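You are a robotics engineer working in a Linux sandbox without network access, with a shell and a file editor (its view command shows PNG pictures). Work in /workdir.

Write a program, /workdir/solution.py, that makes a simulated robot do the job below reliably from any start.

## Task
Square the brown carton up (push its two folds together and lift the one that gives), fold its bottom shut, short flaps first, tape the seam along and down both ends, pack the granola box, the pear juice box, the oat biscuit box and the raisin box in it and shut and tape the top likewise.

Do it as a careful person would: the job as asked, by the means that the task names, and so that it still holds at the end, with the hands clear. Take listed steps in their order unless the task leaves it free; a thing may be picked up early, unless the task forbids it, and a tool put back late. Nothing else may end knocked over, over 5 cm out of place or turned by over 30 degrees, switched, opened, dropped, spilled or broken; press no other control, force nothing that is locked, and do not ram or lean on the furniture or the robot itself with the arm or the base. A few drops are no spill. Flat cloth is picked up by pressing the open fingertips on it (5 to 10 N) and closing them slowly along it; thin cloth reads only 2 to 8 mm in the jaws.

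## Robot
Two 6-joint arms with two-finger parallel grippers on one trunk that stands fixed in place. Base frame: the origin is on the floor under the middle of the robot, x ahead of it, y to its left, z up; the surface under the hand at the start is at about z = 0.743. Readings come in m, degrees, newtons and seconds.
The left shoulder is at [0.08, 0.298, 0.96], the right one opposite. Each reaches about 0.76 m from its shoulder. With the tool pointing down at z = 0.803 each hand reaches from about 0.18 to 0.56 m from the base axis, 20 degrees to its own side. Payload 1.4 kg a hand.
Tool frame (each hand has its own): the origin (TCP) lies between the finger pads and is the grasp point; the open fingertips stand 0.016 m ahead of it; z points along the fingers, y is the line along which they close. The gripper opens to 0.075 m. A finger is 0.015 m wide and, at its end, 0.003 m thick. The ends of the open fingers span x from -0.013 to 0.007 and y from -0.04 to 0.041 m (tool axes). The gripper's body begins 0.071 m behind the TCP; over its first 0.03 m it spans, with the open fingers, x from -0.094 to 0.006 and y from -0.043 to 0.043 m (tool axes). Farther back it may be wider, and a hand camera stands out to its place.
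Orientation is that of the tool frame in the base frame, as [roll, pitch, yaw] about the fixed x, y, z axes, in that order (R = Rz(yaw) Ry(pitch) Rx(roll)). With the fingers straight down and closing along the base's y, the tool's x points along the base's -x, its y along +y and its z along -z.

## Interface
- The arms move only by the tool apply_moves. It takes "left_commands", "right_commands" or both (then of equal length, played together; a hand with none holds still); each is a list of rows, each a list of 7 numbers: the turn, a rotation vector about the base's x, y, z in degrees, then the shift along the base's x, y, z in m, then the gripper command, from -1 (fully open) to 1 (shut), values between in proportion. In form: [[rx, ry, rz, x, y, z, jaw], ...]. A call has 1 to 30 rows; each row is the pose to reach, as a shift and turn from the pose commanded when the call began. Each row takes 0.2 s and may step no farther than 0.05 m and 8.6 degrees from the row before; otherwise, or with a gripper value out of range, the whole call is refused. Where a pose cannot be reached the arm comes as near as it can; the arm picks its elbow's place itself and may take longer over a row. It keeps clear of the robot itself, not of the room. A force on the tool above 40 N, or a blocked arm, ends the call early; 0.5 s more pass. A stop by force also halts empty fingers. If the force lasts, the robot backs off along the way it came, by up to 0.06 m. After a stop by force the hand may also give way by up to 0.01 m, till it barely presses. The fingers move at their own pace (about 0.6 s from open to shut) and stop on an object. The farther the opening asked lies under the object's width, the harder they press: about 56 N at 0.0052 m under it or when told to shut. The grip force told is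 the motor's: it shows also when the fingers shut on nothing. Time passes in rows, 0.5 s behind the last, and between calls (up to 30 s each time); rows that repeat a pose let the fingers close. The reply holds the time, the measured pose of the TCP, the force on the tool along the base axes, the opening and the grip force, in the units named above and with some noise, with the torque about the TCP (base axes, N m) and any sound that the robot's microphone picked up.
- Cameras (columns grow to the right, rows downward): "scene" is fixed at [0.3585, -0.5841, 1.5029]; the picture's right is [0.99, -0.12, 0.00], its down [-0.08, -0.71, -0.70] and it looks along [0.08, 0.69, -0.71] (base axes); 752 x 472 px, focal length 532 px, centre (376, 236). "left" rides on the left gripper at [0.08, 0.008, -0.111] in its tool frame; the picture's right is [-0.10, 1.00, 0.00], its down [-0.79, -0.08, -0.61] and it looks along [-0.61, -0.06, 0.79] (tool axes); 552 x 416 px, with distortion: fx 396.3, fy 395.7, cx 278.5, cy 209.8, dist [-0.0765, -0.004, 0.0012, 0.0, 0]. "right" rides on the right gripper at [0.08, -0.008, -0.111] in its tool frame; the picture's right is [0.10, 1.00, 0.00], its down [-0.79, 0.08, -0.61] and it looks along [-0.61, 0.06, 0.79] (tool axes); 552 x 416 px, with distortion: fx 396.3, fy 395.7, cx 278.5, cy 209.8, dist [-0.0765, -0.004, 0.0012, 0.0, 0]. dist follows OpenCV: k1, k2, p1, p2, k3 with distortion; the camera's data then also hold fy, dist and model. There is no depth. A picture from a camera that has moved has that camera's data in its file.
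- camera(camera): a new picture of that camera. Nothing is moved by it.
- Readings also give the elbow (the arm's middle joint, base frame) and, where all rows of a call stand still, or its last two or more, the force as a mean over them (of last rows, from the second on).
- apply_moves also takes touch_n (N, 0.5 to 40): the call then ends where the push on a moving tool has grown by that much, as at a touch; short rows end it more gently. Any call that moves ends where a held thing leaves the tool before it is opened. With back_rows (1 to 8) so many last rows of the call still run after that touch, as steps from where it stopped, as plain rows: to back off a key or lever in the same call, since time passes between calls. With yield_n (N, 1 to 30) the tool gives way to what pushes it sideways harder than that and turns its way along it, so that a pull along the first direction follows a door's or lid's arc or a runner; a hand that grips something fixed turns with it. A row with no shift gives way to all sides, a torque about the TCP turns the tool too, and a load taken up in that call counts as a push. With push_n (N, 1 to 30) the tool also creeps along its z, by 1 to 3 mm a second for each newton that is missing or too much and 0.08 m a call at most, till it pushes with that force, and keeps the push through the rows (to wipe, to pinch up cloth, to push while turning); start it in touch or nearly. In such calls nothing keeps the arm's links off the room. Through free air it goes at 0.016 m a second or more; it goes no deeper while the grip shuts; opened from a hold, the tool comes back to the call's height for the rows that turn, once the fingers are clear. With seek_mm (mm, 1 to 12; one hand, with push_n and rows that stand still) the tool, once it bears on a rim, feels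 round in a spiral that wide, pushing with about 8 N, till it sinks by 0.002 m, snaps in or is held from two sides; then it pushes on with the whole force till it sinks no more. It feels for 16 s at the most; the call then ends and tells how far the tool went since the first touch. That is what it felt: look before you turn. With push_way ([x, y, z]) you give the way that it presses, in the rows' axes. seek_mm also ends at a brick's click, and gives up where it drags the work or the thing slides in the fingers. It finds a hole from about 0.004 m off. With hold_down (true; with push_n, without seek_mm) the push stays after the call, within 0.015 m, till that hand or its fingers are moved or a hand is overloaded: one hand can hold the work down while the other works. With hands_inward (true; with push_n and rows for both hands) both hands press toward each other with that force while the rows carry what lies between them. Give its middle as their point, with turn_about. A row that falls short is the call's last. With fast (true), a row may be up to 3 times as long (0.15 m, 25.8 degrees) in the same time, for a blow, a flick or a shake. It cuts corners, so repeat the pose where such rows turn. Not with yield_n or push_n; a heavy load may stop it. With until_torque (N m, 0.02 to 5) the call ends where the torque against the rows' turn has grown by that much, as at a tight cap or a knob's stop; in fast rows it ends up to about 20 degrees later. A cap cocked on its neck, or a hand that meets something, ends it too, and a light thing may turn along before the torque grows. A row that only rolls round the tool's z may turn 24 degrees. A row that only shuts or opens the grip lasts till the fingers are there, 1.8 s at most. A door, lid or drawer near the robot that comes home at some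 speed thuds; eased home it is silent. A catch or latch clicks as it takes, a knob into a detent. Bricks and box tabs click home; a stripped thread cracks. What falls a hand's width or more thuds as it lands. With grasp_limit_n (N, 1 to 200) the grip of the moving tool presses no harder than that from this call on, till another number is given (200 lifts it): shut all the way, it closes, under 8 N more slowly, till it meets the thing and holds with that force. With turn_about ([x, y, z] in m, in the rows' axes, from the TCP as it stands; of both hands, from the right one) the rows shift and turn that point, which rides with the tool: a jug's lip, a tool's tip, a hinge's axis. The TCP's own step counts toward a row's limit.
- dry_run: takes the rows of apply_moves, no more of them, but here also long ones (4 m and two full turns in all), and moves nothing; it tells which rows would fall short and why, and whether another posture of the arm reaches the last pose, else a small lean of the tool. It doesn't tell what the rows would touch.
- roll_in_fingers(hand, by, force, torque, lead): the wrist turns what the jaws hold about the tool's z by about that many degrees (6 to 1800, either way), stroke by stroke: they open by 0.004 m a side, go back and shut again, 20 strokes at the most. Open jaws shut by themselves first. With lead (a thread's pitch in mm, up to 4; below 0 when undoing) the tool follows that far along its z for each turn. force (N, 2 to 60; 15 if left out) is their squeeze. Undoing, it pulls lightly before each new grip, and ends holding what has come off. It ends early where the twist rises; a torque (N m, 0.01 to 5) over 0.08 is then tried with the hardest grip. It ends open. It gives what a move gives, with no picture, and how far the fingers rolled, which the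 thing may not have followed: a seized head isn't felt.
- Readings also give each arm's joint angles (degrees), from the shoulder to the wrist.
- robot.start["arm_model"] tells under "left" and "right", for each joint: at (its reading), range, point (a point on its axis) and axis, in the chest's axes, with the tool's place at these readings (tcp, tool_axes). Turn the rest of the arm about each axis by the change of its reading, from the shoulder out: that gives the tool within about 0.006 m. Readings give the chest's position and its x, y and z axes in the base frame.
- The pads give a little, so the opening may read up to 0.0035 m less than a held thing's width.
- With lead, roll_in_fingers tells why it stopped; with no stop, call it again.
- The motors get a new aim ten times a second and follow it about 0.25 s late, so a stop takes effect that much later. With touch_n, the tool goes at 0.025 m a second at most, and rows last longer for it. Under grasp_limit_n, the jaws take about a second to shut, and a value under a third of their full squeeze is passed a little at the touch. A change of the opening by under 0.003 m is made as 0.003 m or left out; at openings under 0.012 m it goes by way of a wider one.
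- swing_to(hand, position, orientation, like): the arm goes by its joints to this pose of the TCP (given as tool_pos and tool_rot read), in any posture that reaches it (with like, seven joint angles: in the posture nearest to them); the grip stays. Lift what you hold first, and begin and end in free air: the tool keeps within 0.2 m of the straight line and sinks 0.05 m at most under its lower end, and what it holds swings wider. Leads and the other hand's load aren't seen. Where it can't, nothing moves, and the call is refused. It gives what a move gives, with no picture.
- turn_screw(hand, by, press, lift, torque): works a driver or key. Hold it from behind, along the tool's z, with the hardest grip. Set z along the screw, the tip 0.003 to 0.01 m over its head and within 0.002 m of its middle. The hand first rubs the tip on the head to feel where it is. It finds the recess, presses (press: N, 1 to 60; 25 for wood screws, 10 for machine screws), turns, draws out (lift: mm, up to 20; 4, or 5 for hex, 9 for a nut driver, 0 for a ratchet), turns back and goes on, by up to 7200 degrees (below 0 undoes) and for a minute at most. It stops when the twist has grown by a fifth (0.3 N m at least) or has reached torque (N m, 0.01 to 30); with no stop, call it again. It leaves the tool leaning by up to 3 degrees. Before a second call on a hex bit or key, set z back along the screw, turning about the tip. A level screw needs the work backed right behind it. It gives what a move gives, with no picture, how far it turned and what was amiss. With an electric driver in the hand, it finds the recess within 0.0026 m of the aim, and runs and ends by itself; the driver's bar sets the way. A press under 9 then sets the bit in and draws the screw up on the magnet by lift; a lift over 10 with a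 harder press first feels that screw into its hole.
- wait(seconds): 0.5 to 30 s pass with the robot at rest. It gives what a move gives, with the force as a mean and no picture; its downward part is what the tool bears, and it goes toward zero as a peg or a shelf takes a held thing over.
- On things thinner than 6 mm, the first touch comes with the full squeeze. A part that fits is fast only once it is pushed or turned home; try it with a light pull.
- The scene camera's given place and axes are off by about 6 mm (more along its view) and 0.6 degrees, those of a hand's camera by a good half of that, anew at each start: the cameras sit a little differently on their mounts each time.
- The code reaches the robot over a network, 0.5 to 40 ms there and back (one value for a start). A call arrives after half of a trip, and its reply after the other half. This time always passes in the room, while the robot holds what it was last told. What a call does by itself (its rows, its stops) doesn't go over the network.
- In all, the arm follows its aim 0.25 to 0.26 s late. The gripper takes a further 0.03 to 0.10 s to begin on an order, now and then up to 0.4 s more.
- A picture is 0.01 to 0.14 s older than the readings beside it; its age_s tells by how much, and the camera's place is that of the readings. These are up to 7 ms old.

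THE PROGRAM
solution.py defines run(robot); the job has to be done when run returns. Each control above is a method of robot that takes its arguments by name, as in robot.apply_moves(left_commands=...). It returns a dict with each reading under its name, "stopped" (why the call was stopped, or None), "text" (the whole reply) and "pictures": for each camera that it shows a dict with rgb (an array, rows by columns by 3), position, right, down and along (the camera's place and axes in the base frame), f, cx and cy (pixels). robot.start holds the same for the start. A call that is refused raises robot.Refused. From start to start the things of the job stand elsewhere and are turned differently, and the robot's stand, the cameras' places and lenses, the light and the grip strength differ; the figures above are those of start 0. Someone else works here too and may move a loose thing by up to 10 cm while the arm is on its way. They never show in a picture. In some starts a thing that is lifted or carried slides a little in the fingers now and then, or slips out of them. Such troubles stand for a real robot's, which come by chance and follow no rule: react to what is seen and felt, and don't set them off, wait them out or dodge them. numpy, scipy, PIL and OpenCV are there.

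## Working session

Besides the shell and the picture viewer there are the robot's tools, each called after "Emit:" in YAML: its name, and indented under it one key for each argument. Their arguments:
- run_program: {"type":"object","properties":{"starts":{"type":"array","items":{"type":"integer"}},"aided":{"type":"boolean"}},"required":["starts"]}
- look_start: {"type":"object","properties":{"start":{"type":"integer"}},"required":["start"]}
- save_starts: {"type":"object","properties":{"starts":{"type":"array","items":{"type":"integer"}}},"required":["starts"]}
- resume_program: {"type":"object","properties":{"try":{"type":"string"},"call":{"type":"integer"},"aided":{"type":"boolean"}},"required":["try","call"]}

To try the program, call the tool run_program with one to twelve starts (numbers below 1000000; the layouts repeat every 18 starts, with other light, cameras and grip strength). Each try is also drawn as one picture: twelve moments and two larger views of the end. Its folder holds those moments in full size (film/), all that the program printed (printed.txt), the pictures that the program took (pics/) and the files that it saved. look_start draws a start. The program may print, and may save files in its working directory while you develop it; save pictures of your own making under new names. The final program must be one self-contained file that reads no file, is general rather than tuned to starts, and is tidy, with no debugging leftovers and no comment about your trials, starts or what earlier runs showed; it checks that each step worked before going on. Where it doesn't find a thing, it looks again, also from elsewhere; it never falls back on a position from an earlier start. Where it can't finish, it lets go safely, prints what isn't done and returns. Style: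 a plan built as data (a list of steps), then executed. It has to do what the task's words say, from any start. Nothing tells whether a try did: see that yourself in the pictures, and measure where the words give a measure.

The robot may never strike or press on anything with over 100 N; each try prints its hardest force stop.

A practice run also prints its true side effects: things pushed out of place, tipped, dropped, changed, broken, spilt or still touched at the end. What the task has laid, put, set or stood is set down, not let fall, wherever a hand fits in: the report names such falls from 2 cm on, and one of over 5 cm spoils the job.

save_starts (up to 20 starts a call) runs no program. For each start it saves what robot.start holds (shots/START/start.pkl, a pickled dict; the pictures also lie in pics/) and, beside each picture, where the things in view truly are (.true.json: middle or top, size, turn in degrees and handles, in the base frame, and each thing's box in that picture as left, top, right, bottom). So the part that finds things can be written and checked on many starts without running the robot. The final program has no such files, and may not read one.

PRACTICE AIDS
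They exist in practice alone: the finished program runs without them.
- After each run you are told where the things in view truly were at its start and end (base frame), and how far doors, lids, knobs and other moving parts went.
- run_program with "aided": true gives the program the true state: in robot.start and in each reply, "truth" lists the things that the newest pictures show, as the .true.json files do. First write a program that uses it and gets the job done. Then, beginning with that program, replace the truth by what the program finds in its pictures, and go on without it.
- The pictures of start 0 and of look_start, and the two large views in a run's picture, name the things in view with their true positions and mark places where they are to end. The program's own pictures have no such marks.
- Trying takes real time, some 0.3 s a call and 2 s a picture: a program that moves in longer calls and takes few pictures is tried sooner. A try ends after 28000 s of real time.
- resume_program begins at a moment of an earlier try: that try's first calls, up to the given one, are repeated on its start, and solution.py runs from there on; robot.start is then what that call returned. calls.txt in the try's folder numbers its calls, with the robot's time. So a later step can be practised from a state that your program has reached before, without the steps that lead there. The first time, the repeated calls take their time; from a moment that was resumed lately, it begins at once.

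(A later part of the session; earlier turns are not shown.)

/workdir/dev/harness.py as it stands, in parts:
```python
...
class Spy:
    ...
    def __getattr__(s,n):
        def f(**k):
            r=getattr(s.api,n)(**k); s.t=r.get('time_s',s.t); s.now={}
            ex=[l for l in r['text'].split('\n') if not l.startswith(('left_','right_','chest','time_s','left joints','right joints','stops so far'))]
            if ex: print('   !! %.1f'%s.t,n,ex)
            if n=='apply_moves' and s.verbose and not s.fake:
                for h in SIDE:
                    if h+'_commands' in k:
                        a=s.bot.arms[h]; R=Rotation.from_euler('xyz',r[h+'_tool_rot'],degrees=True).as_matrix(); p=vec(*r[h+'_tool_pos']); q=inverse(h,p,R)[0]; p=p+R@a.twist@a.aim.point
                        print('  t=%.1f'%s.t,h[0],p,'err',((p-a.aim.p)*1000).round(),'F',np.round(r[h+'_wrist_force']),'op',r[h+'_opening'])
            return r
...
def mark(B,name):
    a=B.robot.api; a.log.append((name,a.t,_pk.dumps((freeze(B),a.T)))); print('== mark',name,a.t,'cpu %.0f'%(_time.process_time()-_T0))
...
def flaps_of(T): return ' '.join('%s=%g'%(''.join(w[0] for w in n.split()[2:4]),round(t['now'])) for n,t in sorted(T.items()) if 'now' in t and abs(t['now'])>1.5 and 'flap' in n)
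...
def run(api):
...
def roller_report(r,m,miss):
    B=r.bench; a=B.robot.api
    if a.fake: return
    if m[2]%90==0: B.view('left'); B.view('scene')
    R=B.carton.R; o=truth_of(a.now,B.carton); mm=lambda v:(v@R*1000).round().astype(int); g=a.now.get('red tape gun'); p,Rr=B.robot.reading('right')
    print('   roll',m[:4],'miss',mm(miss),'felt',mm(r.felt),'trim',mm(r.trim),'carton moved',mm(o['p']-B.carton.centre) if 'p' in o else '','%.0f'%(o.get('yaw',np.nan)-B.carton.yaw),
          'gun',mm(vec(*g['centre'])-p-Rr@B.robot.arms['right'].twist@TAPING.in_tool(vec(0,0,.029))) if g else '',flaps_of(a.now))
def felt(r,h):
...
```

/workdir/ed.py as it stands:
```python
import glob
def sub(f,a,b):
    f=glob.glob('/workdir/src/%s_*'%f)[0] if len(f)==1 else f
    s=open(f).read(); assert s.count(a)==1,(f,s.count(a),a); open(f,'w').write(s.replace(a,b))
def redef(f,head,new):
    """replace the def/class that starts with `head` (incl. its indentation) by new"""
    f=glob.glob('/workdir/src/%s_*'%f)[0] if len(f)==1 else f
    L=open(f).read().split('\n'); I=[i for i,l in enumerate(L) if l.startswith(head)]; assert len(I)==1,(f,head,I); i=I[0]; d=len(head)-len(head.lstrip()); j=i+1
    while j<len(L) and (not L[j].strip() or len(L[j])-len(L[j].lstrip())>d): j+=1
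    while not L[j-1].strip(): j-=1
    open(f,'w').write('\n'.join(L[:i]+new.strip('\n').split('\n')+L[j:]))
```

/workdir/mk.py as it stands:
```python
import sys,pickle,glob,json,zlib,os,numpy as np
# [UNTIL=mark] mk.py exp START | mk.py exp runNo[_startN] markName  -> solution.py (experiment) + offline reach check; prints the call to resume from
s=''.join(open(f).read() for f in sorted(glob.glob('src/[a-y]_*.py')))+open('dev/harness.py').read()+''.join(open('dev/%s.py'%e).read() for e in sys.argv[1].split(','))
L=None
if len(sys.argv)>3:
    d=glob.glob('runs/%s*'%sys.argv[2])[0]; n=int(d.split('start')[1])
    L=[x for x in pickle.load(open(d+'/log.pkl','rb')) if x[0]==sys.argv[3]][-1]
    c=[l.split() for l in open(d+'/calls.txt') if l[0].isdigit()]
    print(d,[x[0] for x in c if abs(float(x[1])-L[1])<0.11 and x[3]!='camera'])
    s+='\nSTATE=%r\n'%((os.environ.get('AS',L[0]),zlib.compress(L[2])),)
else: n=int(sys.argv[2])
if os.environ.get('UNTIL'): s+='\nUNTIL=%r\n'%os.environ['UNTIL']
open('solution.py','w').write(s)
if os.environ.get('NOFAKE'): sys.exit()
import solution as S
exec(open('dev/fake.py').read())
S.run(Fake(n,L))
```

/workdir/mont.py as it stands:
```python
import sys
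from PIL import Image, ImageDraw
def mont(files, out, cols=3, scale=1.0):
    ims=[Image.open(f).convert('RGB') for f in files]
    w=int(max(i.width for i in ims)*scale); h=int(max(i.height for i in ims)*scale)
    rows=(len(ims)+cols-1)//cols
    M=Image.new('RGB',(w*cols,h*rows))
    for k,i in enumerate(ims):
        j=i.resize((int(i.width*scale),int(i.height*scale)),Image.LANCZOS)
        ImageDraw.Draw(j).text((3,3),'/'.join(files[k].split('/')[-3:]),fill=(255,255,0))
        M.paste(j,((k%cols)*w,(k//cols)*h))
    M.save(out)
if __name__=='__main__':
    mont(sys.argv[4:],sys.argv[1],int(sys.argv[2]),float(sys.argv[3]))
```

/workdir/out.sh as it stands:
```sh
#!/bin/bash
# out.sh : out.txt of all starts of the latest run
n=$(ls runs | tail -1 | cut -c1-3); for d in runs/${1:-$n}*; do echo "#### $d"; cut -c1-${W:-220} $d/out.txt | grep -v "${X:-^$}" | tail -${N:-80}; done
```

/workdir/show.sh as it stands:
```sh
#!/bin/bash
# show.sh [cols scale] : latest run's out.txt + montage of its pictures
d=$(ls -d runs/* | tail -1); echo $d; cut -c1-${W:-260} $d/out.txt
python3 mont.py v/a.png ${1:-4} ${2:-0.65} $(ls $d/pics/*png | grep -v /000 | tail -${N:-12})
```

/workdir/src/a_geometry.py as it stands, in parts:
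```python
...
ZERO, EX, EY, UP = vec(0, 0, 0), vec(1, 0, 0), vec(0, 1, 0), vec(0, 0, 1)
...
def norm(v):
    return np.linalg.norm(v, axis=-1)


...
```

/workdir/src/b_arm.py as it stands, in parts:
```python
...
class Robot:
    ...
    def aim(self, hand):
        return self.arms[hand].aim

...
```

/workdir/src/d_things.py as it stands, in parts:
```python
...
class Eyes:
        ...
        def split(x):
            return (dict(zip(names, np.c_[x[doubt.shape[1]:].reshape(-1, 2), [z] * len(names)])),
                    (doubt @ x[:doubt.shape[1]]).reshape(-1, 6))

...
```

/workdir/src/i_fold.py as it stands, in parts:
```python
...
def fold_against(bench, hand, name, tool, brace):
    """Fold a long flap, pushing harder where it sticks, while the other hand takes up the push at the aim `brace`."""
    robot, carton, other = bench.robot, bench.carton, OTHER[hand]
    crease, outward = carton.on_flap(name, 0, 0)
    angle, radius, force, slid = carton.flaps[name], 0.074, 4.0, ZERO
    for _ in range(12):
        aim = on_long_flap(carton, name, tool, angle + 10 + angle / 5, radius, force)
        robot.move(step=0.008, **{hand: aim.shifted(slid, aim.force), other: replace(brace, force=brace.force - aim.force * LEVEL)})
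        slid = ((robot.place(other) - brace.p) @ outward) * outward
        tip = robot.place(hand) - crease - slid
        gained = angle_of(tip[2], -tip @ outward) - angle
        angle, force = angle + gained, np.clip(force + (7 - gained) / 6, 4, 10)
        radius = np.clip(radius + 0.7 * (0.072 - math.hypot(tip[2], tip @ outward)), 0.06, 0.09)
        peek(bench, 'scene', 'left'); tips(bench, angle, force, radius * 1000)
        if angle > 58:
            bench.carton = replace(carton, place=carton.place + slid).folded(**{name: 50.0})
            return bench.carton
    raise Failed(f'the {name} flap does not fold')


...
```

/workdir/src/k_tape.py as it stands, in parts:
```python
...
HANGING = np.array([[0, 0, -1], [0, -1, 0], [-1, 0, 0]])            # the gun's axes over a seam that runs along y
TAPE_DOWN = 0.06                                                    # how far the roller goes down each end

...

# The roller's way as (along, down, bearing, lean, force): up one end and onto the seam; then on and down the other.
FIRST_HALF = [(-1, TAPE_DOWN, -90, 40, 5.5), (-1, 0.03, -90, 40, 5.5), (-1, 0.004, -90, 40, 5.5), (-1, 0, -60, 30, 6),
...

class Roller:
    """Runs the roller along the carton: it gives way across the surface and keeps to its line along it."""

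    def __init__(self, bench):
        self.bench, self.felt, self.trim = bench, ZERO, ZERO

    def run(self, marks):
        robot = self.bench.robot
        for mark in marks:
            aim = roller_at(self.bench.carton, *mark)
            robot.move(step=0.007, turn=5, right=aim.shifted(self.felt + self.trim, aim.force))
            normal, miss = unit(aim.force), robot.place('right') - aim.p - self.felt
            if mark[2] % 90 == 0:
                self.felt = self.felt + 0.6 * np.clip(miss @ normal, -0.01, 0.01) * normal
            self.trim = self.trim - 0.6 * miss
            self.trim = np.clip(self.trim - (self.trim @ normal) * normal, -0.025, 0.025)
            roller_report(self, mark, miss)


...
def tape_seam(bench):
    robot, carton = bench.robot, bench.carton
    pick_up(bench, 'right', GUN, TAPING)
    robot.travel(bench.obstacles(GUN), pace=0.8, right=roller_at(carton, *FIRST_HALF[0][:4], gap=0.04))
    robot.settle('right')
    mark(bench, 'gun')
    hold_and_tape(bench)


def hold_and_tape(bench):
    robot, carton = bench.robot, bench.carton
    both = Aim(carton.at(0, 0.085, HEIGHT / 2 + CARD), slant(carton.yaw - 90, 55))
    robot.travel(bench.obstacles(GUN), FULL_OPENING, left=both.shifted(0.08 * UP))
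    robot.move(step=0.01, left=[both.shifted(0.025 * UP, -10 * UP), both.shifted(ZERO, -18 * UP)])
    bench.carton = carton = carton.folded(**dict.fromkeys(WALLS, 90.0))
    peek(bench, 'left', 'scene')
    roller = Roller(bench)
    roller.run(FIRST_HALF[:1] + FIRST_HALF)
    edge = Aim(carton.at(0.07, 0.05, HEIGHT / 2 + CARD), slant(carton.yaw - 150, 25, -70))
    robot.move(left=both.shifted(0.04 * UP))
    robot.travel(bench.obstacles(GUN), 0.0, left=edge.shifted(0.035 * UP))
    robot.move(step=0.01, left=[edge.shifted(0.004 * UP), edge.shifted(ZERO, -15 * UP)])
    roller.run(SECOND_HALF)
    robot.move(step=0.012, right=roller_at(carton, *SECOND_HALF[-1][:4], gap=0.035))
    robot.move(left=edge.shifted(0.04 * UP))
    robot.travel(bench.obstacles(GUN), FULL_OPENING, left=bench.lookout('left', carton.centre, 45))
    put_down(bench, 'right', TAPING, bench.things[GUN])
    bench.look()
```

```bash
cd /workdir && W=170 ./out.sh
```

```text
#### runs/057_start14
0.012869174323108145
   peek#2 t=155 | err [-8. -7.  1.] -0 wall 90.3 fb=28 lb=84 rb=85
       [31.7  4.1 70.9] l at [85. -2.  0.] miss [ 4. -2. -1.] F [-4.  -0.8 -0.5] | r at [-54.   1.  66.] miss [-3.  0.  6.] F [ 9.2 -0.6 -8.8]
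   peek#4 t=156 | err [-7. -6.  1.] -0 wall 90.1 fb=44 rb=87
       [45.4  4.  67.5] l at [86. -2.  0.] miss [ 4. -2. -1.] F [-3.7 -0.7 -0.5] | r at [-39.   0.  55.] miss [2. 1. 4.] F [ 6.4 -0.6 -7.1]
   peek#6 t=157 | err [-7. -6.  1.] -0 wall 90.1 fb=59 lb=88 rb=88
       [59.4  4.  64.3] l at [86. -2.  0.] miss [ 4. -2. -1.] F [-2.7 -0.7 -0.5] | r at [-28.   1.  40.] miss [5. 1. 7.] F [ 5.7 -0.6 -8.7]
   peek#8 t=161 | err [1. 1. 1.] -0 wall 90.1 fb=90 ft=4 lb=90 rb=90
       [] l at [105.   2.  69.] miss [ 1.  2. -6.] F [ 0.3  1.7 -0.1] | r at [-22.   2.   2.] miss [-1.  2. -3.] F [  3.5  -0.6 -13.7]
   peek#10 t=163 | err [1. 1. 1.] -0 wall 90.1 bb=8 fb=90 ft=4 lb=90 rb=90
       [12.8  4.  77.5] l at [76.  5. 67.] miss [-2.  4. -8.] F [-4.4 -0.9 -2. ] | r at [-21.   2.   3.] miss [ 1.  2. -2.] F [  6.5  -0.6 -12.8]
   peek#12 t=164 | err [1. 1. 1.] -0 wall 90.1 bb=12 fb=90 ft=4 lb=90 rb=90
       [17.8  4.3 80.9] l at [71.  3. 65.] miss [11.  3. -8.] F [-6.1 -2.6 -3.3] | r at [-20.   2.   3.] miss [ 1.  1. -2.] F [  6.3  -0.5 -12.9]
   peek#14 t=166 | err [1. 1. 1.] -0 wall 90.1 bb=15 fb=90 ft=4 lb=90 rb=90
       [21.1  5.  83.7] l at [67.  3. 65.] miss [16.  3. -8.] F [-7.1 -3.5 -4.6] | r at [-21.   1.   3.] miss [ 1.  1. -2.] F [  6.6  -0.5 -13.1]
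   peek#16 t=167 | err [2. 2. 1.] -0 wall 90.1 bb=18 fb=90 ft=5 lb=90 rb=90
       [23.7  5.7 86.8] l at [64.  2. 63.] miss [19.  2. -9.] F [-7.8 -3.1 -4.8] | r at [-21.   1.   3.] miss [-0.  1. -2.] F [  7.3  -0.5 -13.1]
   peek#18 t=168 | err [2. 2. 1.] -0 wall 90.1 bb=20 fb=90 ft=5 lb=90 rb=90
       [25.9  6.5 89.6] l at [62.  2. 62.] miss [23.  1. -9.] F [-8.7 -3.4 -5.9] | r at [-20.   1.   3.] miss [-0.  1. -2.] F [  7.8  -0.6 -13.1]
   peek#20 t=169 | err [2. 2. 1.] -0 wall 90.1 bb=29 fb=90 ft=5 lb=90 rb=90
       [32.7  6.5 90. ] l at [54.  1. 59.] miss [ 21.   1. -12.] F [-8.7 -2.9 -5.8] | r at [-20.   1.   3.] miss [-0.  1. -2.] F [  8.3  -0.6 -13.1]
   peek#22 t=170 | err [2. 2. 1.] -0 wall 90.1 bb=46 fb=90 ft=5 lb=90 rb=90
       [45.   5.6 90. ] l at [42.  2. 50.] miss [ 18.   1. -13.] F [-7.7 -2.6 -5.7] | r at [-20.   1.   3.] miss [-0.  1. -2.] F [  7.6  -0.6 -13. ]
   peek#24 t=171 | err [1. 1. 1.] -0 wall 90.1 bb=72 fb=90 ft=4 lb=90 rb=90
       [66.1  4.  74.4] l at [ 4.  3. 39.] miss [-4.  2. -5.] F [-2.   0.2 -3.9] | r at [-21.   1.   3.] miss [ 0.  1. -2.] F [  5.5  -0.6 -12.6]
   peek#27 t=176 | err [2. 1. 1.] -0 wall 90.1 bb=90 fb=90 ft=4 lb=90 rb=90
       [] l at [21. -3. 11.] miss [-3. -3.  6.] F [ 0.7  0.5 -9.6] | r at [-23.   0.   3.] miss [ 2.  0. -2.] F [-2.7 -0.  -5. ]
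   see#30 t=183 [ 0.447 -0.148] yaw 43 skew -0 n52 f52 l88 r89 sup 0.64/165 | err [-2.  0.  1.] -0 wall 89.9 bb=51 fb=51 ft=2 lb=87 rb=87
== mark longs 183.1 cpu 2
== mark end 183.1 cpu 2
```

```bash
cd /workdir
python3 - <<'EOF'
from ed import *
sub('i',"angle + 10 + angle / 5, radius","angle + 10 + angle / 12, radius")
sub('i',"np.clip(force + (7 - gained) / 6, 4, 10)","np.clip(force + (8 - gained) / 4, 4, 11)")
sub('i',"0.06, 0.09)","0.062, 0.082)")
sub('i',"0.074, 4.0, ZERO","0.074, 4.5, ZERO")
sub('i',"for _ in range(12):","for _ in range(15):")
EOF
python3 mk.py h1 057_start14 longs
```

```text
runs/057_start14 ['128']
kinematics ok, cpu 2
```

Emit:
resume_program:
  try: "057_start14"
  call: 128
  aided: true

```text
start 14: the program ran to its end; ended at 304 s after 93 calls; force stops 0; side effects: none; picture: runs/058_start14/film.png
truly, at the start (base frame, m): brown carton middle [0.406, -0.132, 0.732], turned -104.0 degrees; granola box middle [0.365, 0.134, 0.749], turned 25.0 degrees; brown carton inside top [0.362, -0.121, 0.819], turned -104.0 degrees; pear juice box middle [0.308, 0.313, 0.749], turned 147.0 degrees; oat biscuit box middle [0.606, 0.206, 0.746], turned 83.0 degrees; raisin box middle [0.521, 0.278, 0.743], turned 93.0 degrees; brown carton left bottom flap middle [0.327, -0.076, 0.739], turned to 0.0 degrees (shut 90.0, open 0.0); brown carton front bottom flap middle [0.315, -0.109, 0.732], turned to 0.0 degrees (shut 90.0, open 0.0); brown carton left wall middle [0.414, -0.098, 0.739], turned to 2.0 degrees (shut 90.0, open 0.0); brown carton back bottom flap middle [0.272, -0.274, 0.742], turned to 0.0 degrees (shut 90.0, open 0.0); brown carton right bottom flap middle [0.267, -0.309, 0.735], turned to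 -0.0 degrees (shut 90.0, open 0.0); brown carton back wall middle [0.363, -0.297, 0.742], turned to 178.0 degrees (shut 90.0, open 0.0); brown carton left top flap middle [0.502, -0.121, 0.739], turned to 0.0 degrees (shut 90.0, open 0.0); brown carton front top flap middle [0.497, -0.156, 0.732], turned to 0.0 degrees (shut 90.0, open 0.0); brown carton right wall middle [0.355, -0.331, 0.735], turned to 2.0 degrees (shut 90.0, open 0.0); brown carton back top flap middle [0.454, -0.32, 0.742], turned to 0.0 degrees (shut 90.0, open 0.0)
truly, at the end (base frame, m): brown carton middle [0.383, -0.205, 0.867], turned -47.0 degrees; granola box middle [0.365, 0.134, 0.749], turned 25.0 degrees; brown carton inside top [0.447, -0.146, 0.912], turned -47.0 degrees; pear juice box middle [0.308, 0.313, 0.749], turned 147.0 degrees; oat biscuit box middle [0.606, 0.206, 0.746], turned 83.0 degrees; raisin box middle [0.521, 0.278, 0.743], turned 93.0 degrees; brown carton front bottom flap middle [0.415, -0.176, 0.918], turned to 90.3 degrees (shut 90.0, open 0.0); brown carton left bottom flap middle [0.394, -0.088, 0.914], turned to 90.0 degrees (shut 90.0, open 0.0); brown carton left wall middle [0.365, -0.057, 0.867], turned to 89.9 degrees (shut 90.0, open 0.0); brown carton right bottom flap middle [0.5, -0.204, 0.914], turned to 90.0 degrees (shut 90.0, open 0.0); brown carton back bottom flap middle [0.479, -0.117, 0.918], turned to 90.3 degrees (shut 90.0, open 0.0); brown carton front top flap middle [0.384, -0.204, 0.773], turned to 1.8 degrees (shut 90.0, open 0.0); brown carton right wall middle [0.53, -0.236, 0.867], turned to 89.9 degrees (shut 90.0, open 0.0); brown carton back wall middle [0.511, -0.087, 0.867], turned to 90.1 degrees (shut 90.0, open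 0.0); brown carton left top flap middle [0.365, -0.057, 0.777], turned to 0.0 degrees (shut 90.0, open 0.0); brown carton right top flap middle [0.53, -0.236, 0.777], turned to -0.0 degrees (shut 90.0, open 0.0)
truly, parts that move: brown carton left bottom flap turns from 90 (shut) to 0 (open) degrees: 0 at the start, 0 to 90 on the way, 90 at the end; brown carton front bottom flap turns from 90 (shut) to 0 (open) degrees: 0 at the start, 0 to 90.3 on the way, 90.3 at the end; brown carton left wall turns from 90 (shut) to 0 (open) degrees: 2 at the start, 2 to 90.3 on the way, 89.9 at the end; brown carton back bottom flap turns from 90 (shut) to 0 (open) degrees: 0 at the start, 0 to 90.3 on the way, 90.3 at the end; brown carton right bottom flap turns from 90 (shut) to 0 (open) degrees: -0 at the start, -0 to 90 on the way, 90 at the end; brown carton back wall turns from 90 (shut) to 0 (open) degrees: 178 at the start, 89.7 to 178 on the way, 90.1 at the end; brown carton left top flap turns from 90 (shut) to 0 (open) degrees: 0 at the start, 0 to 0 on the way, 0 at the end; brown carton front top flap turns from 90 (shut) to 0 (open) degrees: 0 at the start, -0.3 to 7.4 on the way, 1.8 at the end
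```

```bash
cd /workdir && W=170 ./out.sh; N=3 W=1 ./show.sh 3 0.9 >/dev/null
```

```text
#### runs/058_start14
   find tape gun 0.81 gran -2,-4,-0 | pear -1,-3,-0 | oat  -2,-8,-2 | rais -1,-6,-3 | tape 1,-3,0 | leaf -3,-4,0 | z 2
== mark fetch 203.7 cpu 0
   find tape gun 0.8 gran -2,-4,-0 | pear -1,-3,-0 | oat  -2,-8,-2 | rais -1,-6,-3 | tape -4,1,0 | leaf -3,-4,0 | z 2
== mark gun 223.0 cpu 0
   peek#6 t=228 | err [-1. -0.  1.] -0 wall 89.9 bb=90 fb=90 ft=2 lb=90 rb=90
   roll (-1, 0.06, -90, 40) miss [-3  4  0] felt [0 3 0] trim [2 0 0] carton moved [ 1  0 -1] 0 gun [-3 -6  0] bb=90 fb=90 ft=2 lb=90 rb=90
   roll (-1, 0.06, -90, 40) miss [-2  2 -1] felt [0 3 0] trim [3 0 1] carton moved [ 1  0 -1] 0 gun [-4 -6  0] bb=90 fb=90 ft=2 lb=90 rb=90
   !! 232.8 apply_moves ['heard: rip']
   roll (-1, 0.03, -90, 40) miss [-1  1 -4] felt [0 4 0] trim [4 0 3] carton moved [ 1  0 -1] 0 gun [-4 -6 -1] bb=90 fb=90 ft=2 lb=90 rb=90
   !! 234.7 apply_moves ['heard: rip']
   roll (-1, 0.004, -90, 40) miss [ 1  1 -5] felt [0 5 0] trim [3 0 6] carton moved [ 1  0 -1] 0 gun [-5 -7 -2] bb=90 fb=90 ft=2 lb=90 rb=90
   !! 235.9 apply_moves ['heard: rip']
   roll (-1, 0, -60, 30) miss [-8 55 12] felt [0 5 0] trim [  8  -9 -15] carton moved  nan gun  
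   !! 237.4 apply_moves ['heard: rip']
   roll (-1, 0, -30, 20) miss [-8 49 -4] felt [0 5 0] trim [  7 -29 -20] carton moved  nan gun  
   roll (-0.95, 0, 0, 10) miss [-7 32 -7] felt [ 0  5 -4] trim [  1 -35   0] carton moved [ 1  0 -1] -0 gun [-5  3  1] bb=90 fb=90 ft=2 lb=90 rb=90
   roll (-0.7, 0, 0, 0) miss [-5  2  1] felt [ 0  5 -4] trim [  2 -34   0] carton moved [ 1  0 -1] -0 gun [-6  2 -1] bb=90 fb=90 ft=2 lb=90 rb=90
   roll (-0.4, 0, 0, 0) miss [  1 -30   2] felt [ 0  5 -2] trim [  2 -17   0] carton moved [ 1  0 -1] -0 gun [-6  1 -3] bb=90 fb=90 ft=2 lb=90 rb=90
   !! 245.0 apply_moves ['heard: rip']
   roll (-0.1, 0, 0, 0) miss [  3 -24   3] felt [0 5 0] trim [ 0 -2  0] carton moved [ 1  0 -1] -0 gun [-6  0 -4] bb=90 fb=90 ft=2 lb=90 rb=90
   !! 254.6 apply_moves ['heard: rip, rip']
   roll (0.2, 0, 0, 0) miss [ 2 -8  2] felt [0 5 1] trim [-1  2  0] carton moved [ 1  1 -1] 0 gun [-7 -1 -4] bb=90 fb=90 ft=2 lb=90 rb=90
   !! 256.6 apply_moves ['heard: rip']
   roll (0.5, 0, 0, 0) miss [ 1 -4  2] felt [0 5 2] trim [-2  5  0] carton moved [ 1  1 -1] 0 gun [-7 -1 -4] bb=90 fb=90 ft=2 lb=90 rb=90
   !! 258.4 apply_moves ['heard: rip']
   roll (0.75, 0, 0, -5) miss [-1  1  2] felt [0 5 3] trim [-2  5  0] carton moved [ 1  1 -1] 0 gun [-6 -1 -5] bb=90 fb=90 ft=2 lb=90 rb=90
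   !! 260.0 apply_moves ['heard: rip']
   roll (0.97, 0, 0, -20) miss [0 0 2] felt [0 5 4] trim [-2  5  0] carton moved [ 1  1 -1] 0 gun [-7 -3 -6] bb=90 fb=90 lb=90 rb=90
   roll (1, 0, 30, -35) miss [-13 -21   1] felt [0 5 4] trim [ 6 13 -8] carton moved  nan gun  
   roll (1, 0, 60, -48) miss [-20 -33   4] felt [0 5 4] trim [ 18  13 -22] carton moved  nan gun  
   roll (1, 0.002, 90, -52) miss [-12 -44  11] felt [ 0 -1  4] trim [ 25   0 -25] carton moved [ 1  1 -1] 0 gun [-2 -3 -6] bb=90 fb=90 lb=90 rb=90
   !! 266.5 apply_moves ['heard: rip']
   roll (1, 0.03, 90, -52) miss [ -1 -63  35] felt [ 0 -7  4] trim [ 26   0 -25] carton moved [ 1  1 -1] 0 gun [-3 -1 -5] bb=90 fb=90 lb=90 rb=90
   !! 268.3 apply_moves ['heard: rip']
   roll (1, 0.06, 90, -52) miss [  5 -70  59] felt [  0 -13   4] trim [ 23   0 -25] carton moved [ 1  1 -1] 0 gun [-3 -2 -3] bb=90 fb=90 lb=90 rb=90
   !! 270.1 apply_moves ['heard: rip']
   !! 282.9 apply_moves ['heard: snap']
   see#39 t=304 [ 0.446 -0.149] yaw 42 skew 0 n101 f79 l90 r90 sup 0.61/148 | err [-1. -2.  1.] -1 wall 89.9 bb=90 fb=90 ft=2 lb=90 rb=90
== mark tape 303.8 cpu 2
== mark end 303.8 cpu 2
```

View /workdir/v/a.png

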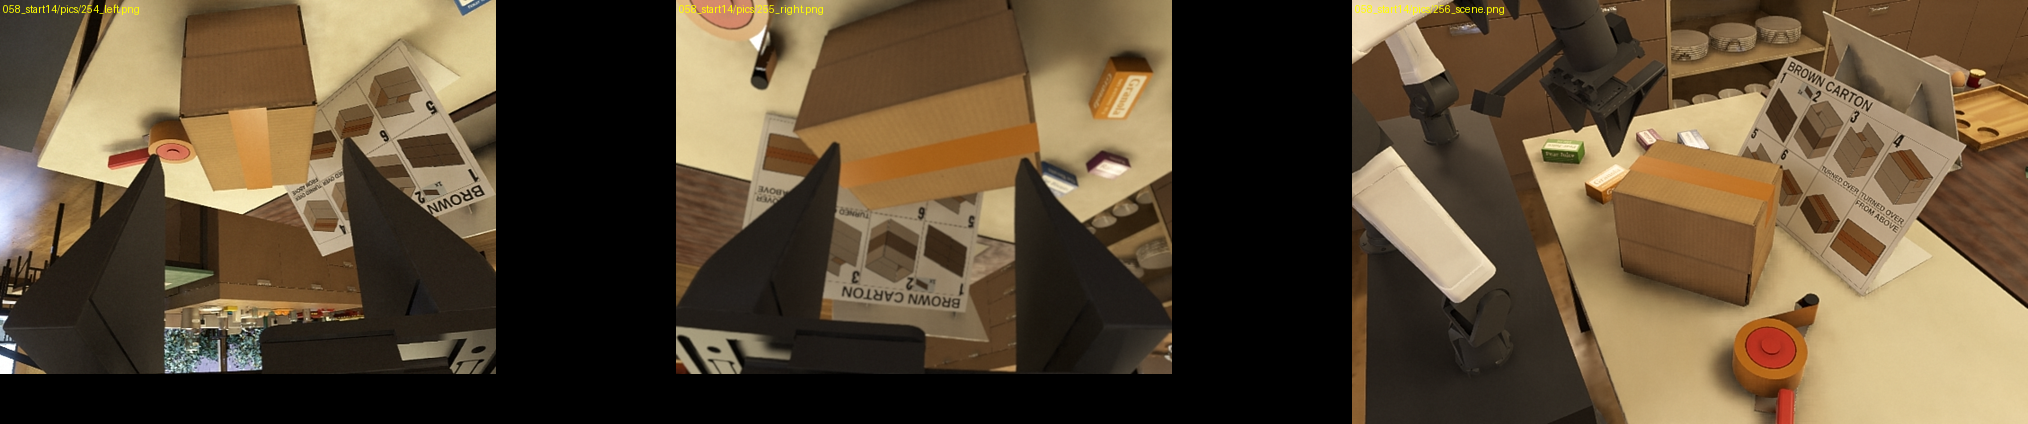

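```bash
cd /workdir
cat > /tmp/e.py <<'EOF'
from ed import *
s=open('src/k_tape.py').read()
a=s.index("# The roller's way as"); b=s.index('class Roller')
s=s[:a]+'''# The roller's way as (along, down, bearing, lean, force). It eases off at the edges, where it would shoot ahead.
UP_THE_END = [(-1, TAPE_DOWN, -90, 40, 5.5), (-1, 0.035, -90, 40, 5.5), (-1, 0.006, -90, 40, 5.5),
              (-1, -0.001, -90, 38, 2.5), (-0.98, -0.008, -90, 35, 0.7)]
FIRST_HALF = [(-1, 0, 0, 30, 4), (-0.92, 0, 0, 22, 7), (-0.7, 0, 0, 8, 7), (-0.4, 0, 0, 0, 7), (-0.1, 0, 0, 0, 7)]
SECOND_HALF = [(0.2, 0, 0, 0, 7), (0.5, 0, 0, -5, 7), (0.75, 0, 0, -18, 7), (0.96, 0, 0, -32, 7),
               (1.07, 0.003, 0, -42, 4), (1.14, 0.011, 0, -49, 2)]
DOWN_THE_END = [(1.03, 0.005, 90, -52, 0.1), (1, 0.007, 90, -52, 5.5), (1, 0.035, 90, -52, 5.5), (1, TAPE_DOWN, 90, -52, 5.5)]


'''+s[b:]
s=s.replace("if mark[2] % 90 == 0:","if norm(aim.force) > 5:").replace("roller.run(FIRST_HALF[:1] + FIRST_HALF)","roller.run(UP_THE_END + FIRST_HALF)").replace("roller.run(SECOND_HALF)","roller.run(SECOND_HALF + DOWN_THE_END)")
s=s.replace("*SECOND_HALF[-1][:4]","*DOWN_THE_END[-1][:4]").replace("*FIRST_HALF[0][:4]","*UP_THE_END[0][:4]").replace("TAPE_DOWN = 0.06 ","TAPE_DOWN = 0.065")
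open('src/k_tape.py','w').write(s)
sub('dev/harness.py',"print('   roll',m[:4],'miss',mm(miss),'felt',mm(r.felt),'trim',mm(r.trim),'carton moved',","print('   roll',m,'miss',mm(miss),'felt',mm(r.felt),'trim',mm(r.trim),'moved',")
sub('dev/harness.py',"if g else '',flaps_of(a.now))","if g else '',' '.join(x for x in flaps_of(a.now).split() if x[-3:]!='=90'),B.robot.heard.replace('heard:','')); B.robot.heard=''")
sub('dev/harness.py',"if ex: print(","if ex and 'rip' not in ex[0]: print(")
EOF
python3 /tmp/e.py; python3 mk.py h1 058_start14 gun; cat dev/vt.py | head -40
```

```text
runs/058_start14 ['151']
kinematics ok, cpu 1
# offline vision tools on top of src
import sys,json,glob,pickle,os
exec(''.join(open(f).read() for f in sorted(glob.glob('/workdir/src/[a-y]_*.py'))))
from PIL import Image
np.set_printoptions(precision=3,suppress=True,linewidth=170)
def load(f):
    c=json.load(open(f.replace('.png','.json'))); c={k:(np.array(v,float) if isinstance(v,list) else v) for k,v in c.items()}
    c['rgb']=np.array(Image.open(f).convert('RGB')); c['file']=f; c['name']=f.split('_')[-1][:-4]; return c
def pics(d):
    F=[f for f in sorted(glob.glob(d+'/pics/*png'),key=lambda f:int(os.path.basename(f).split('_')[0])) if '/000_' not in f]; L=pickle.load(open(d+'/pics.pkl','rb'))
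    F=F[-len(L):]
    return [(f,)+tuple(l) for f,l in zip(F,L)]
def proj(cam,P):
    P=np.asarray(P,float)-cam['position']; z=P@cam['along']; x=P@cam['right']/z; y=P@cam['down']/z
    if 'dist' in cam:
        k1,k2,p1,p2,k3=cam['dist']; r=np.minimum(x*x+y*y,2.5); g=1+k1*r+k2*r*r
        x,y=x*g+2*p1*x*y+p2*(r+2*x*x), y*g+p1*(r+2*y*y)+2*p2*x*y
    return np.stack([cam['cx']+cam['f']*x,cam['cy']+cam.get('fy',cam['f'])*y],-1)
def save(a,f='/workdir/v/a.png'): Image.fromarray(np.ascontiguousarray(a).astype(np.uint8)).save(f)
def grid(ims,cols,scale=1,f='/workdir/v/a.png'):
    ims=[cv2.resize(np.ascontiguousarray(i).astype(np.uint8),None,fx=scale,fy=scale,interpolation=cv2.INTER_AREA) for i in ims]
    h=max(i.shape[0] for i in ims); w=max(i.shape[1] for i in ims); M=np.zeros((h*-(-len(ims)//cols),w*cols,3),np.uint8)
    for k,i in enumerate(ims): M[k//cols*h:k//cols*h+i.shape[0],k%cols*w:k%cols*w+i.shape[1]]=i if i.ndim==3 else i[...,None]
    save(M,f)
def corners(t): return vec(*t['centre'])+(np.array([(a,b,c) for a in(-.5,.5) for b in(-.5,.5) for c in(-.5,.5)])*t['size'])@Rz(t['yaw']).T
def line(im,c,a,b,col=(255,0,255),n=8):
    P=np.linspace(a,b,n)
    if ((P-c['position'])@c['along']).min()<0.03: return
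    cv2.polylines(im,[np.round((proj(c,P)-0.5)*8).astype(np.int32)],False,col,1,cv2.LINE_AA,3)
def draw_box(im,c,t,col=(255,0,255)):
    C=corners(t)
    for i in range(8):
        for k in (1,2,4):
            if not i&k: line(im,c,C[i],C[i+k],col)
def box_panels(t):
    C=corners(t); return np.array([C[list(i)] for i in ((1,5,7,3),(0,1,3,2),(4,5,7,6),(0,4,5,1),(2,6,7,3))])
def flat_panels(t,z):
    R=Rz(t['yaw']); c=vec(*t['centre'][:2],z)
    return np.array([panel(c+R@vec(-.119,-.132,.007),R@vec(.166,0,.005),R@vec(0,.264,0)),panel(c+R@vec(.054,-.1355,.013),R@vec(.236,0,0),R@vec(0,.271,0))])
def draw(im,v,panels,err=None,col=(0,255,255)):
```

Emit:
resume_program:
  try: "058_start14"
  call: 151
  aided: true

```text
start 14: the program ran to its end; ended at 303 s after 80 calls; force stops 0; side effects: none; picture: runs/059_start14/film.png
truly, at the start (base frame, m): brown carton middle [0.406, -0.132, 0.732], turned -104.0 degrees; granola box middle [0.365, 0.134, 0.749], turned 25.0 degrees; brown carton inside top [0.362, -0.121, 0.819], turned -104.0 degrees; pear juice box middle [0.308, 0.313, 0.749], turned 147.0 degrees; oat biscuit box middle [0.606, 0.206, 0.746], turned 83.0 degrees; raisin box middle [0.521, 0.278, 0.743], turned 93.0 degrees; brown carton left bottom flap middle [0.327, -0.076, 0.739], turned to 0.0 degrees (shut 90.0, open 0.0); brown carton front bottom flap middle [0.315, -0.109, 0.732], turned to 0.0 degrees (shut 90.0, open 0.0); brown carton left wall middle [0.414, -0.098, 0.739], turned to 2.0 degrees (shut 90.0, open 0.0); brown carton back bottom flap middle [0.272, -0.274, 0.742], turned to 0.0 degrees (shut 90.0, open 0.0); brown carton right bottom flap middle [0.267, -0.309, 0.735], turned to -0.0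 degrees (shut 90.0, open 0.0); brown carton back wall middle [0.363, -0.297, 0.742], turned to 178.0 degrees (shut 90.0, open 0.0); brown carton left top flap middle [0.502, -0.121, 0.739], turned to 0.0 degrees (shut 90.0, open 0.0); brown carton front top flap middle [0.497, -0.156, 0.732], turned to 0.0 degrees (shut 90.0, open 0.0); brown carton right wall middle [0.355, -0.331, 0.735], turned to 2.0 degrees (shut 90.0, open 0.0); brown carton back top flap middle [0.454, -0.32, 0.742], turned to 0.0 degrees (shut 90.0, open 0.0)
truly, at the end (base frame, m): brown carton middle [0.295, 0.066, 0.867], turned -8.0 degrees; oat biscuit box middle [0.606, 0.206, 0.746], turned 83.0 degrees; raisin box middle [0.521, 0.278, 0.743], turned 93.0 degrees; brown carton left bottom flap middle [0.228, 0.163, 0.914], turned to 89.7 degrees (shut 90.0, open 0.0); brown carton front bottom flap middle [0.3, 0.109, 0.918], turned to 89.8 degrees (shut 90.0, open 0.0); brown carton back bottom flap middle [0.312, 0.195, 0.918], turned to 89.7 degrees (shut 90.0, open 0.0); brown carton left wall middle [0.185, 0.168, 0.867], turned to 89.8 degrees (shut 90.0, open 0.0); brown carton right bottom flap middle [0.384, 0.142, 0.914], turned to 89.7 degrees (shut 90.0, open 0.0); brown carton right wall middle [0.427, 0.136, 0.867], turned to 89.8 degrees (shut 90.0, open 0.0); brown carton left top flap middle [0.186, 0.168, 0.777], turned to 1.0 degrees (shut 90.0, open 0.0); brown carton front top flap middle [0.294, 0.065, 0.773], turned to -1.3 degrees (shut 90.0, open 0.0); brown carton right top flap middle [0.427, 0.136, 0.777], turned to 0.1 degrees (shut 90.0, open 0.0); red tape gun middle [0.428, -0.443, 0.76], turned 53.0 degrees
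truly, parts that move: brown carton left bottom flap turns from 90 (shut) to 0 (open) degrees: 0 at the start, 0 to 90 on the way, 89.7 at the end; brown carton front bottom flap turns from 90 (shut) to 0 (open) degrees: 0 at the start, 0 to 90.3 on the way, 89.8 at the end; brown carton left wall turns from 90 (shut) to 0 (open) degrees: 2 at the start, 2 to 89.9 on the way, 89.8 at the end; brown carton back bottom flap turns from 90 (shut) to 0 (open) degrees: 0 at the start, 0 to 90.3 on the way, 89.7 at the end; brown carton right bottom flap turns from 90 (shut) to 0 (open) degrees: -0 at the start, -0 to 90 on the way, 89.7 at the end; brown carton back wall turns from 90 (shut) to 0 (open) degrees: 178 at the start, 90.1 to 178 on the way, 90.2 at the end; brown carton left top flap turns from 90 (shut) to 0 (open) degrees: 0 at the start, 0 to 1 on the way, 1 at the end; brown carton front top flap turns from 90 (shut) to 0 (open) degrees: 0 at the start, -1.3 to 2.5 on the way, -1.3 at the end
```

```bash
cd /workdir && W=150 ./out.sh; N=3 W=1 ./show.sh 3 0.7 >/dev/null; sed -n 40,80p dev/vt.py; cat dev/e8.py
```

```text
#### runs/059_start14
   peek#2 t=228 | err [-1. -0.  1.] -0 wall 89.9 bb=90 fb=90 ft=2 lb=90 rb=90
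   roll (-1, 0.065, -90, 40, 5.5) miss [-2  4  0] felt [0 2 0] trim [1 0 0] moved [ 1  0 -1] 0 gun [-3 -5 -1] ft=2 
   roll (-1, 0.035, -90, 40, 5.5) miss [-1  2 -4] felt [0 4 0] trim [2 0 3] moved [ 1  0 -1] 0 gun [-4 -7 -1] ft=2  rip
   roll (-1, 0.006, -90, 40, 5.5) miss [-1  2 -2] felt [0 5 0] trim [2 0 4] moved [ 1  0 -1] 0 gun [-4 -7 -1] ft=2  rip
   roll (-1, -0.001, -90, 38, 2.5) miss [ 0 17  7] felt [0 5 0] trim [3 0 0] moved [ 1  0 -1] 0 gun [-3 -5  0] ft=2 
   roll (-0.98, -0.008, -90, 35, 0.7) miss [-1  8  1] felt [0 5 0] trim [ 3  0 -1] moved [ 1  0 -1] 0 gun [-4 -4 -2] ft=2 
   roll (-1, 0, 0, 30, 4) miss [  4 -16 -16] felt [0 5 0] trim [ 1 10  0] moved [ 1  0 -1] 0 gun [-5 -4 -3] ft=2  rip
   roll (-0.92, 0, 0, 22, 7) miss [ -3 -28 -38] felt [ 0  5 -6] trim [ 3 27  0] moved [ 1  0 -1] 0 gun [-5 -2 -3] ft=2 
   roll (-0.7, 0, 0, 8, 7) miss [ -8 -52 -29] felt [  0   5 -12] trim [-1 35  0] moved [ 1  0 -1] 0 gun [-6 -4 -5] ft=2  rip
   roll (-0.4, 0, 0, 0, 7) miss [-11 -71  -6] felt [  0   5 -16] trim [-1 35  0] moved [1 9 6] 0 gun [-5 -6 -5] ft=2 
   roll (-0.1, 0, 0, 0, 7) miss [ -5 -75   5] felt [  0   5 -13] trim [-1 35  0] moved [ 0 43 27] 0 gun [-5 -5 -5] ft=2  rip
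   roll (0.2, 0, 0, 0, 7) miss [-49  49 -52] felt [  0   5 -19] trim [28  6  0] moved [-10 212  -1] -17 gun [-4 -2 -7]  
   !! 258.0 apply_moves ['heard: snap']
   roll (0.5, 0, 0, -5, 7) miss [-36  19 -63] felt [  0   5 -25] trim [35  1  0] moved [ -6 221  -1] -16 gun [-5 -1 -7]   snap
   roll (0.75, 0, 0, -18, 7) miss [-26  -3 -60] felt [  0   5 -31] trim [35  1  0] moved [ 19 234  -1] -5 gun [-5 -4 -9]  
   roll (0.96, 0, 0, -32, 7) miss [-11 -29 -39] felt [  0   5 -37] trim [30  6  0] moved [ 38 248  -1] 3 gun [-3 -7 -8]  
   roll (1.07, 0.003, 0, -42, 4) miss [  2 -34  -9] felt [  0   5 -37] trim [20 16  0] moved [ 47 255  -1] 8 gun [-2 -7 -8]  
   roll (1.14, 0.011, 0, -49, 2) miss [  1 -30  16] felt [  0   5 -37] trim [11 24  0] moved [ 47 255  -1] 8 gun [-1 -7 -8]  
   roll (1.03, 0.005, 90, -52, 0.1) miss [ -4 -21  30] felt [  0   5 -37] trim [ 13   0 -18] moved [ 47 255  -1] 8 gun [ 0 -8 -8]  
   roll (1, 0.007, 90, -52, 5.5) miss [-16 -55  12] felt [  0  -1 -37] trim [ 23   0 -25] moved [ 47 255  -1] 8 gun [ 0 -5 -7]  
   roll (1, 0.035, 90, -52, 5.5) miss [ -7 -65  27] felt [  0  -7 -37] trim [ 27   0 -25] moved [ 47 255  -1] 8 gun [ 0 -7 -5]  
   roll (1, 0.065, 90, -52, 5.5) miss [  4 -65  56] felt [  0 -13 -37] trim [ 25   0 -25] moved [ 47 255  -1] 8 gun [-3 -3 -3]  
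   peek#45 t=303 | err [ 141. -300.    1.] -40 wall 89.8 bb=90 fb=90 lb=90 rb=90
  File "solution.py", line 1098, in look
    return self.glance(doubt, guesses, flaps)
  File "solution.py", line 1637, in _g
    try: views,fit=_glance(B,*a,**k)
  File "solution.py", line 1091, in glance
    raise Failed('the carton does not look as expected')
<run_path>.Failed: the carton does not look as expected
== mark end 302.9 cpu 3
def draw(im,v,panels,err=None,col=(0,255,255)):
    for p in panels:
        P=np.concatenate([np.linspace(p[i],p[(i+1)%4],14) for i in range(4)]); pl=v.pose(err)[0] if err is not None else v.place
        ok=~behind(panels,pl,P); U=np.round(np.clip(v.project(P,err),-3000,3000)*8).astype(int)
        for i in range(len(P)-1):
            if ok[i] and ok[i+1]: cv2.line(im,tuple(U[i]),tuple(U[i+1]),col,1,cv2.LINE_AA,3)
    return im
def pm(P,s=2): 
    P=np.asarray(P,float); return np.int32(np.stack([(0.9-P[...,1])/CELL,(1.15-P[...,0])/CELL],-1)*s)
def plan_img(views,z,s=2):
    cells=cv2.resize(PLAN,None,fx=s,fy=s)+z*UP; A=np.zeros(cells.shape); N=np.zeros(cells.shape[:2])+1e-6
    for v in views:
        m=v.shows(cells); A+=m[...,None]*sample(v.rgb,v.project(cells)); N+=m
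    return np.ascontiguousarray((A/N[...,None])[::-1,::-1].astype(np.uint8))
def draw_plan(im,things,hull,s=2):
    for t in things.values():
        for b in t.blocks(): cv2.polylines(im,[pm(cuboid(b)[0],s)],True,(0,255,255))
        if t.name==LEAFLET: cv2.polylines(im,[pm(t.panels()[0],s)],True,(0,255,255))
        cv2.line(im,tuple(pm(t.place,s)),tuple(pm(t.at(0.06*EX),s)),(255,0,255))
    if hull is not None: cv2.polylines(im,[pm(cuboid(hull)[0],s)],True,(0,255,0))
    return im
def mkview(f,op,balls=None):
    c=load(f); v=View(c['name'],c,op,balls); v.rgb=c['rgb']; v.file=f; return v
def errs(things,T):
    o=[]
    for n,t in things.items():
        x=T.get({FLAT:'brown carton',GUN:'red tape gun'}.get(n,n))
        if x is None: o.append(n[:4]+' ?'); continue
        c=vec(*x['centre'])+Rz(x['yaw'])@EX*0.085*(n==FLAT); o.append('%s %.0f,%.0f,%.0f'%(n[:4],*(t.place-c)[:2]*1000,wrap(t.yaw-x['yaw'],180 if 'box' in n else 360)))
    return ' | '.join(o)+' | z %.0f'%((t.place[2]-next(x['foot_top_z'][0] for n,x in T.items() if 'box' in n))*1000)

def balls_for(cam,Q,ops):
    o=[]
    for h in SIDE:
        if h!=cam:
            c,r=arm_balls(h,Q[h],hand_balls(ops[h])); o.append(np.c_[c,r])
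    return np.vstack(o)
def shot_views(n):
    s=pickle.load(open(f'shots/{n}/start.pkl','rb')); Q={h:inverse(h,vec(*s[h+'_tool_pos']),Rotation.from_euler('xyz',s[h+'_tool_rot'],degrees=True).as_matrix())[0] for h in SIDE}
    return [mkview(f'shots/{n}/pics/000_{c}.png',0.075,balls_for(c,Q,dict(left=.075,right=.075))) for c in ('scene','left','right')]
U=V(0,0,1)
def side(h,yaw,pit,gam=30):
    s=SIDE[h]
    return Rz(yaw+90)@Ry(pit)@Rx(s*(90-gam))@Rz(-s*90)
def both(c,yaw,pit,half,*jaw):
    X=Rz(yaw)@V(1,0,0)
    return {h:(*tip(c-SIDE[h]*X*half,side(h,yaw,pit)),*jaw) for h in SIDE}
def squeeze(b,yaw,F):
    X=Rz(yaw)@V(1,0,0)
    for h in SIDE:
        p,R=b.aim(h); b.bias[h]=push_bias(h,b.want[h],SIDE[h]*X*F,p+R@TIP)
def main(b):
    c=V(0.4145,-0.090,0.83); yaw=-102
    b.go(**both(c+U*0.10,yaw,140,0.19,-1),free=True)
    b.go(**both(c,yaw,118,0.17))
    b.go(**both(c,yaw,118,0.122),step=0.015)
    squeeze(b,yaw,6); b.go(**both(c,yaw,118,0.122),hold=3)
    b.pic('left','right','scene'); print(angles(b.last_pic))
    e=V(0.43,-0.04,0.731+0.135)
    for k in np.linspace(0,1,5)[1:]:
        squeeze(b,yaw+12*k,6)
        b.go(**both(c+(e-c)*k+U*(0.05*math.sin(k*math.pi)+0.02*k),yaw+12*k,118+90*k,0.122),turn=6,hold=0)
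        b.pic('scene'); print(angles(b.last_pic))
    b.go(**both(e,-90,208,0.122),step=0.01,hold=2); b.pic('scene'); print(angles(b.last_pic))
    squeeze(b,-90,0)
    b.go(**both(e,-90,208,0.16),step=0.015); b.pic('left','right','scene'); print(angles(b.last_pic))
```

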